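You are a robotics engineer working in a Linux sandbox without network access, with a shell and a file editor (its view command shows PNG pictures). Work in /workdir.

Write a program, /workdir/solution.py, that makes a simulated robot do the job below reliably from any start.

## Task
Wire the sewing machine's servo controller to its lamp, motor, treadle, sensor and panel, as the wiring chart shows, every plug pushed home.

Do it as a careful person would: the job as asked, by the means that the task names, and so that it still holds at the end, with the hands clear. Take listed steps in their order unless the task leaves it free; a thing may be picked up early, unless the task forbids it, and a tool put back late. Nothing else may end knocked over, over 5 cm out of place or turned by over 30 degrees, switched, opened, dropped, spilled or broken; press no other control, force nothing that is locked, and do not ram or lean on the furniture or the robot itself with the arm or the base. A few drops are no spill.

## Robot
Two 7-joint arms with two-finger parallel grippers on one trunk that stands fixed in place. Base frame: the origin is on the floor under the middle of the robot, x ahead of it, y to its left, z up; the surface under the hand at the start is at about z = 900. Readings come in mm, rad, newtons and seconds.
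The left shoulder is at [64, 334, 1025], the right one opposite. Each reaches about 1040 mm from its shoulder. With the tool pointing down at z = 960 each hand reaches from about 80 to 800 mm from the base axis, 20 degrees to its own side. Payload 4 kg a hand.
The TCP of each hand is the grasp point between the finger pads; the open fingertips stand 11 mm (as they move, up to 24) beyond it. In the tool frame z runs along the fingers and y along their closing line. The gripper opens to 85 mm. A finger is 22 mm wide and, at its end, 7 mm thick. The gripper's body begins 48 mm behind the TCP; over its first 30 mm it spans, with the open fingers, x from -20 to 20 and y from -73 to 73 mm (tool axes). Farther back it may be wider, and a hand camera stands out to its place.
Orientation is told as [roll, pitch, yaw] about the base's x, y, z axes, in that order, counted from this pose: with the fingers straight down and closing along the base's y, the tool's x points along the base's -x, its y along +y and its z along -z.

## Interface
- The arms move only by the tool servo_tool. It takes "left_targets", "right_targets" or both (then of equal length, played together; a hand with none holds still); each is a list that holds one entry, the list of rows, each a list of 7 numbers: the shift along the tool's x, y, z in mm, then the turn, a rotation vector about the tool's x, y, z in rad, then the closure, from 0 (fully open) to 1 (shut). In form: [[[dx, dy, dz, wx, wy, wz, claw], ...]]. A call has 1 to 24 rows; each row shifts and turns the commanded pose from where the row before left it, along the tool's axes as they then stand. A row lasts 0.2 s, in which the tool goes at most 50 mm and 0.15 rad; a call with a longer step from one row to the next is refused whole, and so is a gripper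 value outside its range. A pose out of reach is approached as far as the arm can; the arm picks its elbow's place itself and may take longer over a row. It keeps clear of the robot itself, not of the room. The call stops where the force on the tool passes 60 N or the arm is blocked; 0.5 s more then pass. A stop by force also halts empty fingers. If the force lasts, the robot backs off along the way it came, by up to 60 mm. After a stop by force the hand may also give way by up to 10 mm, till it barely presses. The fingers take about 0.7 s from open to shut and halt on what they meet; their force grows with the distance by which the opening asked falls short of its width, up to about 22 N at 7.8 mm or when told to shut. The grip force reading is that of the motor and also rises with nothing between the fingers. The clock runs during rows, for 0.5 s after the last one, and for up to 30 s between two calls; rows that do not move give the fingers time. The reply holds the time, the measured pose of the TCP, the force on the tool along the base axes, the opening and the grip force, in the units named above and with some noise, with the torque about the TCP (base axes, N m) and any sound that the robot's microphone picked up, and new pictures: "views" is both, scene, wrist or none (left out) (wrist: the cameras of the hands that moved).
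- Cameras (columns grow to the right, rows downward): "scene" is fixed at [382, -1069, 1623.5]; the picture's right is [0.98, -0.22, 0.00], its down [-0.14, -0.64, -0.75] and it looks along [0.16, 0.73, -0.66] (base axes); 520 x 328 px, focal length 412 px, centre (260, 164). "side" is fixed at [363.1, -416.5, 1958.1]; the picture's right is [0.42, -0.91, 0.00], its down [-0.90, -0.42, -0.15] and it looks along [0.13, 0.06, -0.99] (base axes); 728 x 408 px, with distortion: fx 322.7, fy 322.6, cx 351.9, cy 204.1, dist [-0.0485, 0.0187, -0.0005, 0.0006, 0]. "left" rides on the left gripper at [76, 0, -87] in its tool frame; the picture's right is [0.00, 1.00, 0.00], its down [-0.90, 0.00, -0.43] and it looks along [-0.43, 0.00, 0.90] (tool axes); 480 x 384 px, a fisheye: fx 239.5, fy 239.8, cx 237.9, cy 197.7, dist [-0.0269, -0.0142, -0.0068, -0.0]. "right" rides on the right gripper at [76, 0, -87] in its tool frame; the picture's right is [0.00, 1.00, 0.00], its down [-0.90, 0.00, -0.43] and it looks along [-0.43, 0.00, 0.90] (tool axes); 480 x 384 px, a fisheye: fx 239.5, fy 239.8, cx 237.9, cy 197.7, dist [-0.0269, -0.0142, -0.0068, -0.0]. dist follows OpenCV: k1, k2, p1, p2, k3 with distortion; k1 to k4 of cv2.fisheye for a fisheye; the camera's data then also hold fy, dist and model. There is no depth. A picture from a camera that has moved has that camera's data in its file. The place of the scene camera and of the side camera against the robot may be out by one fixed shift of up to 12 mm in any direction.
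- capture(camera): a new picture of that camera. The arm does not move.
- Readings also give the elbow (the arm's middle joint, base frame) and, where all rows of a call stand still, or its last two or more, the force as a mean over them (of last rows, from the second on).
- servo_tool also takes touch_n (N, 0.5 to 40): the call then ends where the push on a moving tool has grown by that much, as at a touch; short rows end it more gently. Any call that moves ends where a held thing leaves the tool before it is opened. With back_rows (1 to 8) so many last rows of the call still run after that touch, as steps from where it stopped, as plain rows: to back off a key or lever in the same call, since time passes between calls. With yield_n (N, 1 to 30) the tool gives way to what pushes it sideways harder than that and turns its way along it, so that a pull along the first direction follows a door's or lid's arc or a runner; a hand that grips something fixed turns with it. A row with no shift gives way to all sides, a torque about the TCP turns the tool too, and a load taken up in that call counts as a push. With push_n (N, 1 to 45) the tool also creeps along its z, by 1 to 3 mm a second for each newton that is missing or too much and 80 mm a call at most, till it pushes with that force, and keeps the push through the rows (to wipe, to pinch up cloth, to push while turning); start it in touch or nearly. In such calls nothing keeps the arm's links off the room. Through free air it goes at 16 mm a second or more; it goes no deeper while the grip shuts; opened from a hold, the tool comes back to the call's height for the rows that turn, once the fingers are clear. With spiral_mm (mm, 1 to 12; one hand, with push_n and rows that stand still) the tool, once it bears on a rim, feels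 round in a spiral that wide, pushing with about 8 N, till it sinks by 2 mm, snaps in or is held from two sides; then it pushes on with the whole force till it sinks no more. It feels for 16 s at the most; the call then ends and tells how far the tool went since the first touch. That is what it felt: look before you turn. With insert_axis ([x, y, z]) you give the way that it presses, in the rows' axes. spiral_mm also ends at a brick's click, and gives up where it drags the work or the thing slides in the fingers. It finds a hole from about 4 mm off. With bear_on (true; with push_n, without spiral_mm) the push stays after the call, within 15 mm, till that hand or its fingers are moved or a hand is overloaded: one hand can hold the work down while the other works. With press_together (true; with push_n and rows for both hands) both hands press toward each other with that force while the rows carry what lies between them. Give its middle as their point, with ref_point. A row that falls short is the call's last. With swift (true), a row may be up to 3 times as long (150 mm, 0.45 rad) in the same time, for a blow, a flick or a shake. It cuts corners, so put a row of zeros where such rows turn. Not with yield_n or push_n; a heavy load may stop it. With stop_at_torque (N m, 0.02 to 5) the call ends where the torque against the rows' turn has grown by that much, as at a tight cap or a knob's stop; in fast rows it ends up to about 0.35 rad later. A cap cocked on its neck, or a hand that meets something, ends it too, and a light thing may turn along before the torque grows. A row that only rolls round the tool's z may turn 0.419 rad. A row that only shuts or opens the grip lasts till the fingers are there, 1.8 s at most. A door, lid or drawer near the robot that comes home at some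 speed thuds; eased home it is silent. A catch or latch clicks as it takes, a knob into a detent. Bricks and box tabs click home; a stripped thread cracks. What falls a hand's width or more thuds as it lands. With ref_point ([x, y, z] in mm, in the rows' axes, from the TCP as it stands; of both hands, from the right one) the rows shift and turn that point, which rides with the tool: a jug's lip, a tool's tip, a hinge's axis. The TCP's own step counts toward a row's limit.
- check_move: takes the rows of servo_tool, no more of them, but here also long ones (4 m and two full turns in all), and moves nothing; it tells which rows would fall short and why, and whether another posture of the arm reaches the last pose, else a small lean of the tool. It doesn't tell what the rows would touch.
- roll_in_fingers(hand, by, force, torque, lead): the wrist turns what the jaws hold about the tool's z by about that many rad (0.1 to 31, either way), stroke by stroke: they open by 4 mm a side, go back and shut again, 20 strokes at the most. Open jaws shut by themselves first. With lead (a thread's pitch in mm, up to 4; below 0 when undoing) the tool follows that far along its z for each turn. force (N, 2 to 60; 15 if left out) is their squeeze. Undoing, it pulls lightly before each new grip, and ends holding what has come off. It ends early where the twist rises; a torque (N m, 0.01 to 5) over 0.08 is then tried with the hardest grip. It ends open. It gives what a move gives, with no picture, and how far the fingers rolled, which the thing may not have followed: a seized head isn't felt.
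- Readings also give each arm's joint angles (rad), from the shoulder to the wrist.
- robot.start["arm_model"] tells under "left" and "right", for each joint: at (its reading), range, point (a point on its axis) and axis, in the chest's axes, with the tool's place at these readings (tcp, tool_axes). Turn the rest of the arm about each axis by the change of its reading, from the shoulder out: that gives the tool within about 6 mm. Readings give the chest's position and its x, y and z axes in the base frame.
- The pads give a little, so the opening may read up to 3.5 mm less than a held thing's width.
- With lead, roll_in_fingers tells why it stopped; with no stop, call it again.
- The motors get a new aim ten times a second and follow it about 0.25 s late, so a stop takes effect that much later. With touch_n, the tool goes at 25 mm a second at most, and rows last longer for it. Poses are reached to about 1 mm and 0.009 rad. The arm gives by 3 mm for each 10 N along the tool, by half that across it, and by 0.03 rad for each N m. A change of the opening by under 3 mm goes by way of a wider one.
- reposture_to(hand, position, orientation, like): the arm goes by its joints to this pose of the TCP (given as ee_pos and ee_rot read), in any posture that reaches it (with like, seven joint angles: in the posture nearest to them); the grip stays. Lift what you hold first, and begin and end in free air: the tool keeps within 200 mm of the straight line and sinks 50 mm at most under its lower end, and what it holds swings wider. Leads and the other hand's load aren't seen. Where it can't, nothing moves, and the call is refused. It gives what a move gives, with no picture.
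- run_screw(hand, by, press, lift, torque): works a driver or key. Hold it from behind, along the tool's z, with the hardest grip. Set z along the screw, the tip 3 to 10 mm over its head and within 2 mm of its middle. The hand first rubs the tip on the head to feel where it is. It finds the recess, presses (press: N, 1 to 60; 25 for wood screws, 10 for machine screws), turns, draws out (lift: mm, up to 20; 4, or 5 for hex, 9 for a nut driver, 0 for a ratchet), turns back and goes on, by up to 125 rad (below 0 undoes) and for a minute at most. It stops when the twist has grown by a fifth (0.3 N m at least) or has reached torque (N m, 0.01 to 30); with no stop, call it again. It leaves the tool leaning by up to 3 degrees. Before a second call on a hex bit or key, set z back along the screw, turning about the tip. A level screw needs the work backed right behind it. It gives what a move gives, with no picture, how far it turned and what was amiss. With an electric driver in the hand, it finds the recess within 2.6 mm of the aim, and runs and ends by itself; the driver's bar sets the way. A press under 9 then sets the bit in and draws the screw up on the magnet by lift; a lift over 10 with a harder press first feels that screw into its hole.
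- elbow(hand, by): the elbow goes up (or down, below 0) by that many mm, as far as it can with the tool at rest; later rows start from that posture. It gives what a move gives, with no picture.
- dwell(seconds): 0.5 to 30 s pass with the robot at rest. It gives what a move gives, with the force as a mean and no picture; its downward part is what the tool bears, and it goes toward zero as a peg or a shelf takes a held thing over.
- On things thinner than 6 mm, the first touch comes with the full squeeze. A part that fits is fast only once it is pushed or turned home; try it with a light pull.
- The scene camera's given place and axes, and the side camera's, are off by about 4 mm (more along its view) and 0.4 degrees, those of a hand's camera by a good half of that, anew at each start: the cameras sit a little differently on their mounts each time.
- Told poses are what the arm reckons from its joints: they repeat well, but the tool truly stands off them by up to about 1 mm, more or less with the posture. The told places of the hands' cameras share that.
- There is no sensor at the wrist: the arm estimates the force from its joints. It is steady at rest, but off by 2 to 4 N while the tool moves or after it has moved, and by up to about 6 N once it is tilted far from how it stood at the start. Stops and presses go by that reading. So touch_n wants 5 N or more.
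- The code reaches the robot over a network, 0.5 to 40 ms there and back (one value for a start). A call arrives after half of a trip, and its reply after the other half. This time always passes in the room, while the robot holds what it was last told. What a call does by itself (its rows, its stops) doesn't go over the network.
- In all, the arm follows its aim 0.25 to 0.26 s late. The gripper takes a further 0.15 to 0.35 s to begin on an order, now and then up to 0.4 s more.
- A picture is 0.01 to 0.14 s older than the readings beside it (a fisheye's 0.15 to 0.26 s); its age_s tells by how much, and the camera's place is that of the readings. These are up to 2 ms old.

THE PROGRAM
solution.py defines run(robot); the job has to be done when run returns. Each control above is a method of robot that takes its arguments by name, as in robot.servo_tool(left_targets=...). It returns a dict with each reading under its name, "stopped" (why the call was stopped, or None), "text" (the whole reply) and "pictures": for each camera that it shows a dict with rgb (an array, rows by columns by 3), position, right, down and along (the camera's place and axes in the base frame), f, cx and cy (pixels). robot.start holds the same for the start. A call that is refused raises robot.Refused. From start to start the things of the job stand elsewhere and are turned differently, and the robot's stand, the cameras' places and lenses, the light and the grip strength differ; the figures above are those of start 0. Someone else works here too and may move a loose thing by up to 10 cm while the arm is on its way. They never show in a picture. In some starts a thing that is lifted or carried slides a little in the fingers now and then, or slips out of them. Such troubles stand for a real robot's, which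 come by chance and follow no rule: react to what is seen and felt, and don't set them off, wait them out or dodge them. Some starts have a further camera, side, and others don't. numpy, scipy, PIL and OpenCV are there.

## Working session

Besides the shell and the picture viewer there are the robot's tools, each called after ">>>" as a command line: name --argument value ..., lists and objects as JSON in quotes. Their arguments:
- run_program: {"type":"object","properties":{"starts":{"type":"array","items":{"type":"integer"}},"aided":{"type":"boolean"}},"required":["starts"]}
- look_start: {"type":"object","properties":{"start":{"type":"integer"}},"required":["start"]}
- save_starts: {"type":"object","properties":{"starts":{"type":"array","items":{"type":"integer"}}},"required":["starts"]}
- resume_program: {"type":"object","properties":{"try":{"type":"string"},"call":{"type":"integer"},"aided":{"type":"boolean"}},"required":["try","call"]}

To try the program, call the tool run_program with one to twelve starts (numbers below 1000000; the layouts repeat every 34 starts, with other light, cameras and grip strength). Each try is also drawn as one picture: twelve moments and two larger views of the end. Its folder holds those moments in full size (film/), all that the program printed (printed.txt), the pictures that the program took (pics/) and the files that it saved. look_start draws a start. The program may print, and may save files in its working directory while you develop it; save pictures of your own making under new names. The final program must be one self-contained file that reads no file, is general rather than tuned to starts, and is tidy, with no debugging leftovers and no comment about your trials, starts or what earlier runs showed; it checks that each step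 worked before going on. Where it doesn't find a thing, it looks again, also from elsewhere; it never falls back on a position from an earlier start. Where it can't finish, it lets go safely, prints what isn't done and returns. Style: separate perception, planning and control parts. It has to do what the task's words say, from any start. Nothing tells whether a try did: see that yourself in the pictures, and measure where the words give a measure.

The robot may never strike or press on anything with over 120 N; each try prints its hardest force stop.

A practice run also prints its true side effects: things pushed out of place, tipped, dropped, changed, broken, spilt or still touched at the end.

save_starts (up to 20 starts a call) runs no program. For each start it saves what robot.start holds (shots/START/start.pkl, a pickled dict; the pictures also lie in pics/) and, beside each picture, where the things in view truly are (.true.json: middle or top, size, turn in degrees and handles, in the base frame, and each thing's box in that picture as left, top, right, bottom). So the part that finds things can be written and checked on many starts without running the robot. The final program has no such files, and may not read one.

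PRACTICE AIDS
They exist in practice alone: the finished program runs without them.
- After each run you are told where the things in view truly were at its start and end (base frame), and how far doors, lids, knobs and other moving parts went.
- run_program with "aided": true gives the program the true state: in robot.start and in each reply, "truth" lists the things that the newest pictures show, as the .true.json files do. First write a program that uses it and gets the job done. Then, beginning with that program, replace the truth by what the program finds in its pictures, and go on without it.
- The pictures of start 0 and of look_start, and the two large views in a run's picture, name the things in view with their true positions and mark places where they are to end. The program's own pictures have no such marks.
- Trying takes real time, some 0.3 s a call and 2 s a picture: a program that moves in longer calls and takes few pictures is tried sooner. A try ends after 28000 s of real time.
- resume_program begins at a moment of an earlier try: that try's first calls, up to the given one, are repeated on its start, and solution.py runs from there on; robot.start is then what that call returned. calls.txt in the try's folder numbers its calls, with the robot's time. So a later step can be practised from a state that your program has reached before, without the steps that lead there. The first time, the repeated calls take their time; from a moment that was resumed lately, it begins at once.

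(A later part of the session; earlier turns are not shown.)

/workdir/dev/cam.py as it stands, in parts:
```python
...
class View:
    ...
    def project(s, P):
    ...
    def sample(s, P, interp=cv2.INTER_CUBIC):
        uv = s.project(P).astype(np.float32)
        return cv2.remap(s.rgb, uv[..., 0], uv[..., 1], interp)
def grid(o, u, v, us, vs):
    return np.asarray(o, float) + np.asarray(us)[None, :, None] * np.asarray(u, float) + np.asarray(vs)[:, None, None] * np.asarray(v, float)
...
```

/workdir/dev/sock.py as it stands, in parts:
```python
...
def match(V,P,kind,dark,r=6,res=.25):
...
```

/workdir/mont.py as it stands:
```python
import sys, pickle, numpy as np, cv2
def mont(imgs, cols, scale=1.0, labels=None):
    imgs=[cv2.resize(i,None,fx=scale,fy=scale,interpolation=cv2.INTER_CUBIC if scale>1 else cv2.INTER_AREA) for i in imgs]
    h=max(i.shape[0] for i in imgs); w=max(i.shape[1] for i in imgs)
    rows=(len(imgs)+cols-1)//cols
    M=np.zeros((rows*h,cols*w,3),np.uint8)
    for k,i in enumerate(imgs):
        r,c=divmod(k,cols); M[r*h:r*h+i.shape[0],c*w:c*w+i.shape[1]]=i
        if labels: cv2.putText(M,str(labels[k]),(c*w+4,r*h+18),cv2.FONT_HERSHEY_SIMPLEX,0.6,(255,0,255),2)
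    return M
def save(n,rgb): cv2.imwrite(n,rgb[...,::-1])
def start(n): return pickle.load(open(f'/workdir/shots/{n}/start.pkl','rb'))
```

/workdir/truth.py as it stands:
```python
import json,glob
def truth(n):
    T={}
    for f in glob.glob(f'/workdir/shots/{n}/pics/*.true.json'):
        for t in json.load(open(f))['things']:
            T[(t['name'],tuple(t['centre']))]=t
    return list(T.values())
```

View /workdir/runs/009_start20/film.png

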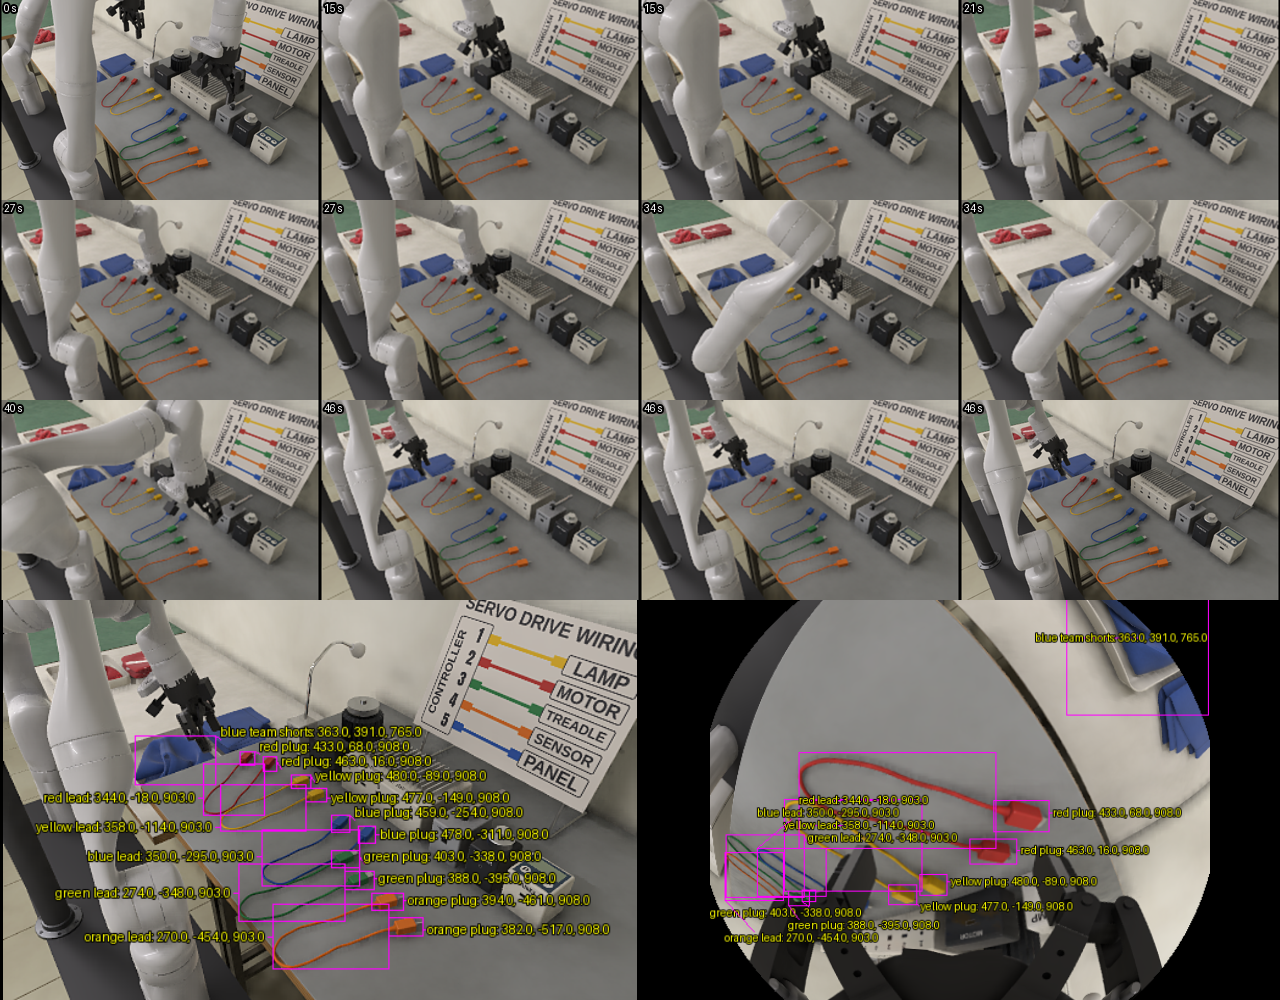

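```bash
cd /workdir; python3 -c "
from mont import *
ims=[];lab=[]
for n in (0,4,20,21):
    S=pickle.load(open(f'runs/008_start{n}/survey.pkl','rb'))
    for s in S[:2]: ims.append(s[1]['rgb'][::-1,::-1]); lab.append(f'{n} {s[0]}')
S=pickle.load(open(f'runs/009_start20/survey.pkl','rb'))
for s in S:
    if s[0] in 'a b c g'.split(): ims.append(s[1]['rgb'][::-1,::-1]); lab.append(s[0])
save('v/a.png',mont(ims,4,1,lab))
"
```

```text
(no output)
```

View /workdir/v/a.png

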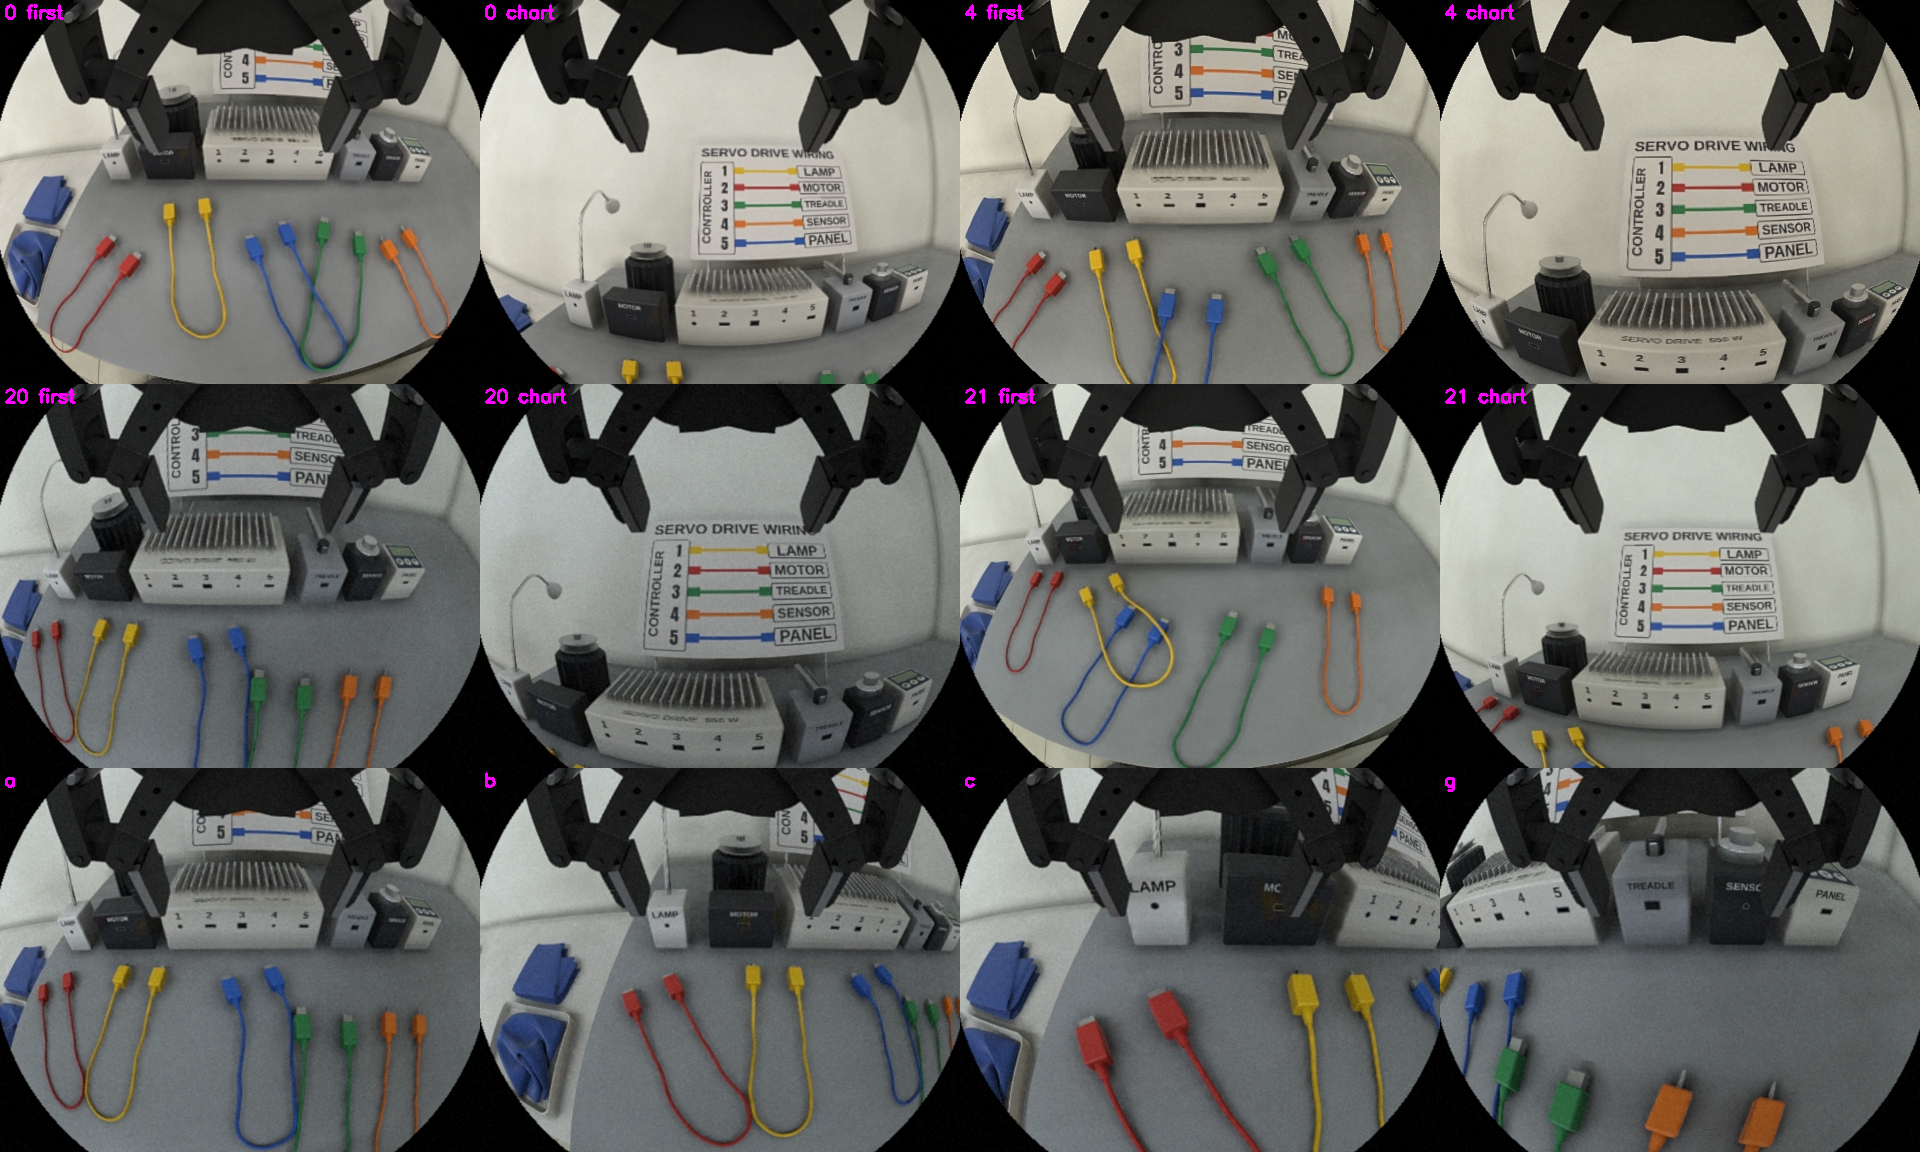

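```bash
cd /workdir; cat > dev/t_ba.py <<'E'
import sys
sys.path.insert(0,'/workdir')
from mont import *
from dev.sock import *
from scipy.optimize import least_squares
from scipy.spatial.transform import Rotation as Rot
np.set_printoptions(precision=2,suppress=True,linewidth=200)
SOCK=[(300,'barrel',0),(190,'hdmi',1),(90,'barrel',0),(45,'hdmi',0),(0,'rj',0),(-45,'jack',0),(-90,'usb',0),(-175,'rj',0),(-255,'jack',1),(-340,'usb',0)]
def find_row(V):
    res=1.5; us=np.arange(-108,108.1,res)[None,:]; vs=np.arange(28,-14.1,-res)[:,None]
    T=np.ones((vs.size,us.size),np.float32)
    for u,k,_ in SOCK[2:7]:
        w,h,_=SHAPE[k]; T-=np.clip(.5-np.maximum(abs(us+u)-w/2-.5,abs(vs)-h/2-.5)/res,0,1)
        T-=.5*np.clip(.5-np.maximum(abs(us+u)-3,abs(vs-19)-5)/res,0,1)
    T=cv2.GaussianBlur(T,(0,0),1.)
    ys=np.arange(150,-800,-res); zs=np.arange(990,915,-res); best=(0,)
    for x in np.arange(470,780,4.):
        im=V.sample(grid([x,0,0],[0,1,0],[0,0,1],ys,zs),cv2.INTER_LINEAR).astype(np.float32).mean(-1)
        im=cv2.GaussianBlur(im,(0,0),.7); im=im/(cv2.GaussianBlur(im,(0,0),6)+8)
        C=cv2.matchTemplate(im,T,cv2.TM_CCOEFF_NORMED); i,j=np.unravel_index(C.argmax(),C.shape)
        if C[i,j]>best[0]: best=(C[i,j],np.array([x,ys[j]-108,zs[i]-28]))
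    return best
for run in sys.argv[1:]:
    S=pickle.load(open(f'runs/{run}/survey.pkl','rb'))
    Vs=[View(s[1]) for s in S]
    for s,V in zip(S[:2],Vs): print(run,s[0],find_row(V))
    P0=find_row(Vs[0])[1]; P0=Vs[0].o+(P0-Vs[0].o)*(946-Vs[0].o[2])/(P0[2]-Vs[0].o[2])
    cal=np.zeros(6); row=np.r_[P0,0]
    def pos(row,u): return row[:3]+u*np.array([-np.sin(row[3]),np.cos(row[3]),0])
    def calv(s,cal):
        V=View(s[1]); V.o=V.o+V.M.T@cal[:3]; V.M=Rot.from_rotvec(cal[3:]).as_matrix().T@V.M; return V
    for it in range(2):
        obs=[]
        for i,s in enumerate(S):
            V=calv(s,cal)
            for j,(u,k,dk) in enumerate(SOCK):
                P=pos(row,u); d=P-V.o
                if np.linalg.norm(d)>330 or d[0]<.55*np.linalg.norm(d): continue
                c,Q=match(V,P,k,dk,r=6 if it==0 else 3)
                if c>(.6 if dk else .9): obs.append((i,j,V.project(Q),c))
        I=np.array([o[0] for o in obs]);J=np.array([o[1] for o in obs]);UV=np.array([o[2] for o in obs])
        def f(x,free=False):
            P=np.array([pos(x[6:10],u) for u,_,_ in SOCK])
            if free: P=P+x[10:].reshape(10,3)
            r=np.zeros((len(obs),2))
            for i in set(I): r[I==i]=calv(S[i],x[:6]).project(P[J[I==i]])-UV[I==i]
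            return np.r_[r.ravel()/.3,x[:3]/2.5,x[3:6]/.005,x[10:]/2]
        r=least_squares(f,np.r_[cal,row],loss='soft_l1',x_scale=[1,1,1,.005,.005,.005,1,1,1,.005]); cal,row=r.x[:6],r.x[6:10]
    e=r.fun[:2*len(obs)].reshape(-1,2)*.3
    print(len(obs),'cal',cal[:3],np.degrees(cal[3:]),'row',row[:3],np.degrees(row[3]),'rms',np.sqrt((e**2).mean(0)),'sd',np.sqrt(np.diag(np.linalg.inv(r.jac.T@r.jac)))*[1,1,1,57,57,57,1,1,1,57])
    print('  per view',' '.join('%s(%.1f,%.1f)'%(S[i][0],*e[I==i].mean(0)) for i in sorted(set(I))))
    print('  per sock',' '.join('%d:%d(%.1f,%.1f)c%.2f'%(j,(J==j).sum(),*e[J==j].mean(0),np.mean([o[3] for o in obs if o[1]==j])) for j in sorted(set(J))))
    pickle.dump((cal,row),open(f'runs/{run}/cal.pkl','wb'))
E
python3 dev/t_ba.py 009_start0 008_start0 009_start20 008_start20 008_start4 008_start21
```

```text
009_start0 first (np.float32(0.8779124), array([ 650. , -370.5,  941. ]))
009_start0 a (np.float32(0.8892736), array([ 650. , -370.5,  941. ]))
54 cal [ 1.23  0.96 -4.59] [ 0.1   0.11 -0.09] row [ 644.44 -367.26  947.46] -0.011553949004524628 rms [0.24 0.21] sd [0.37 0.5  0.29 0.09 0.05 0.03 0.22 0.29 0.46 0.03]
  per view c(0.6,-0.3) d(0.0,0.0) d2(-0.4,0.0) e(0.1,0.5) f(-0.2,-0.0) f2(-0.2,-0.0) f3(0.1,-0.1) f4(0.1,-0.1) g(-0.1,0.2) h(0.2,-0.2) j(0.1,0.2)
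  per sock 0:3(0.1,-0.2)c0.99 1:5(-0.1,0.1)c0.84 2:6(0.0,-0.0)c0.99 3:6(0.1,0.0)c0.99 4:6(0.0,-0.0)c0.99 5:6(0.0,0.0)c0.97 6:7(-0.0,0.1)c0.98 7:7(-0.1,0.0)c0.99 8:6(-0.0,-0.0)c0.86 9:2(0.1,-0.0)c0.99
008_start0 first (np.float32(0.84166497), array([ 650. , -370.5,  941. ]))
008_start0 chart (np.float32(0.9363836), array([ 650. , -369. ,  945.5]))
40 cal [ 1.26 -0.78 -3.62] [-0.05  0.11 -0.12] row [ 643.92 -367.37  946.08] -0.03586001210480705 rms [0.22 0.28] sd [0.47 0.73 0.52 0.14 0.06 0.04 0.24 0.37 0.79 0.05]
  per view c(0.1,-0.5) d(-0.1,0.2) d2(0.1,0.0) e(0.0,-0.0) f(-0.3,-0.1) f2(0.1,0.1) f3(0.2,0.2) f4(-0.3,0.2) g(-0.1,-0.0) h(-0.1,-0.9)
  per sock 1:3(-0.1,-0.1)c0.86 2:4(-0.0,-0.1)c0.99 3:3(0.1,-0.2)c0.99 4:4(0.0,-0.1)c0.99 5:4(0.0,0.1)c0.96 6:6(0.1,0.0)c0.98 7:6(0.1,-0.0)c0.99 8:7(-0.1,0.1)c0.86 9:3(-0.2,-0.2)c0.99
009_start20 first (np.float32(0.9016159), array([ 550., -270.,  944.]))
009_start20 a (np.float32(0.91325146), array([ 550. , -271.5,  945.5]))
51 cal [ 1.72 -1.68 -3.74] [0.06 0.18 0.15] row [ 544.32 -267.7   947.82] 0.0023987090483712937 rms [0.37 0.22] sd [0.5  0.65 0.29 0.13 0.06 0.03 0.27 0.45 0.5  0.03]
  per view c(-0.2,-0.1) d(-0.3,-0.0) d2(0.2,-0.0) e(-0.0,-0.3) f(0.6,0.1) f2(-0.4,0.3) f3(-0.1,0.0) f4(0.5,-0.0) g(0.0,0.0) h(-0.1,0.1) j(0.7,1.0)
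  per sock 0:3(-0.2,0.0)c0.99 1:7(-0.3,-0.0)c0.79 2:5(0.0,-0.1)c0.98 3:7(0.1,-0.0)c0.99 4:7(0.1,-0.0)c0.98 5:4(0.2,-0.0)c0.97 6:5(0.1,0.0)c0.99 7:7(0.1,0.1)c0.99 8:4(0.1,0.3)c0.80 9:2(-0.0,0.0)c0.99
008_start20 first (np.float32(0.90092236), array([ 550. , -270. ,  945.5]))
008_start20 chart (np.float32(0.92635065), array([ 550. , -270. ,  948.5]))
44 cal [ 2.44 -0.82 -3.61] [0.18 0.12 0.11] row [ 544.62 -267.11  948.09] -0.09493308976191182 rms [0.36 0.42] sd [0.39 0.38 0.37 0.1  0.06 0.03 0.28 0.34 0.52 0.04]
  per view chart(-0.1,-0.2) c(0.1,-0.2) d(0.1,0.3) d2(-0.0,-0.1) e(0.6,-0.5) f(-0.1,-0.0) f2(-0.3,-0.1) f3(-0.5,0.7) g(0.5,-0.2) i(-0.0,0.5)
  per sock 0:3(-0.1,0.0)c0.99 1:4(0.2,0.1)c0.81 2:5(0.2,0.0)c0.98 3:6(0.1,0.1)c0.99 4:5(0.0,0.1)c0.99 5:5(-0.0,-0.0)c0.98 6:5(-0.1,0.0)c0.98 7:6(-0.1,0.0)c0.99 8:4(-0.1,0.1)c0.83 9:1(-0.0,0.3)c0.98
008_start4 first (np.float32(0.9199835), array([ 542. , -319.5,  947. ]))
008_start4 chart (np.float32(1.0), array([ 470. , -309. ,  930.5]))
55 cal [ 0.2  -0.02  2.85] [-0.14  0.03  0.28] row [ 543.93 -318.45  947.61] -0.022174421424193468 rms [0.26 0.27] sd [0.36 0.32 0.23 0.08 0.06 0.03 0.21 0.31 0.38 0.03]
  per view chart(0.2,-0.2) a(0.2,0.4) b(0.1,-0.2) c(0.1,-0.1) d(-0.1,0.3) d2(0.1,-0.3) e(0.4,-0.5) f(-0.2,0.0) f2(-0.1,-0.0) f3(-0.3,0.3) f4(0.2,0.0) g(0.0,-0.1) h(-0.2,0.1) i(0.2,0.2)
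  per sock 0:2(-0.2,-0.1)c0.99 1:6(0.0,-0.1)c0.83 2:6(0.1,-0.1)c0.99 3:7(0.1,-0.0)c0.99 4:6(0.1,0.0)c0.99 5:8(0.0,0.1)c0.98 6:7(0.0,-0.1)c0.99 7:6(-0.1,0.0)c0.99 8:5(-0.2,0.1)c0.89 9:2(-0.2,0.0)c0.99
008_start21 first (np.float32(0.90980816), array([ 650., -267.,  944.]))
008_start21 chart (np.float32(0.92822146), array([ 646. , -268.5,  950. ]))
26 cal [-1.4  -0.38 -3.11] [-0.17  0.1   0.1 ] row [ 645.45 -267.44  948.92] -0.07369054403757945 rms [0.3  0.12] sd [0.71 0.61 0.36 0.1  0.08 0.04 0.36 0.59 0.55 0.06]
  per view c(-0.1,-0.0) d(0.4,-0.1) d2(-0.2,0.0) e(-0.3,0.1) f(-0.1,-0.1) f3(0.3,-0.0) i(0.0,-0.0)
  per sock 0:2(-0.2,-0.1)c0.99 1:3(0.1,-0.1)c0.94 2:3(-0.1,0.1)c0.99 3:4(0.0,0.0)c0.99 4:4(0.0,0.1)c0.99 5:4(0.1,0.0)c0.99 6:3(0.0,-0.0)c0.99 7:2(0.2,-0.1)c0.99 8:1(-0.0,-0.1)c0.81
```

```bash
cd /workdir; cat > dev/t_col.py <<'E'
import sys
sys.path.insert(0,'/workdir')
from mont import *
from dev.cam import *
from truth import *
np.set_printoptions(precision=2,suppress=True,linewidth=200)
D={}
G=[]
for n in range(36):
  for cam in ('right','left'):
    V=View(start(n)['pictures'][cam]); im=V.rgb.astype(np.float32)
    mx=im.max(-1); mn=im.min(-1); m=(mx>60)&(mx<200)&((mx-mn)<.3*mx)
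    g=np.median(im[m]/im[m].mean(-1,keepdims=True),0); G.append(np.r_[g,np.median(mx[m])])
    im=im/g
    for t in truth(n):
        if 'plug' not in t['name']: continue
        c=np.array(t['centre'])+[0,0,3]
        if abs(c[1]-V.o[1])>200: continue
        u,v=V.project(c).round().astype(int)
        if not(5<u<475 and 5<v<380): continue
        p=im[v-1:v+2,u-1:u+2].mean((0,1))
        if p.max()<70: continue
        a=p[0]-.5*(p[1]+p[2]); b=.866*(p[1]-p[2])
        D.setdefault(t['name'],[]).append([np.degrees(np.arctan2(b,a)),np.hypot(a,b)/p.max(),p.max()])
for k,v in D.items():
    v=np.array(v); print(k,len(v)); print(np.percentile(v,[0,5,50,95,100],axis=0).T)
print(np.percentile(G,[0,5,50,95,100],axis=0).T)
E
python3 dev/t_col.py
```

```text
green plug 72
[[132.56 133.12 134.32 135.36 136.05]
 [  0.44   0.46   0.48   0.5    0.51]
 [ 90.42  92.9  104.21 125.17 136.15]]
orange plug 63
[[ 22.72  22.93  23.71  24.33  24.64]
 [  0.64   0.68   0.7    0.72   0.72]
 [153.28 165.19 184.2  214.42 232.94]]
blue plug 63
[[-139.08 -137.8  -137.05 -115.06  -64.16]
 [   0.02    0.07    0.6     0.61    0.62]
 [  83.6   101.42  143.9   174.68  188.54]]
yellow plug 73
[[-94.24  46.17  46.71  47.12  47.44]
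 [  0.02   0.73   0.75   0.77   0.78]
 [101.39 173.91 193.95 228.94 245.93]]
red plug 72
[[  1.44   1.95   2.42   2.91   3.48]
 [  0.66   0.67   0.69   0.7    0.71]
 [128.89 139.89 161.59 189.79 205.23]]
[[  0.91   0.98   1.02   1.06   1.09]
 [  0.98   0.99   1.01   1.02   1.03]
 [  0.92   0.93   0.97   1.02   1.06]
 [107.   110.55 124.   142.9  149.  ]]
```

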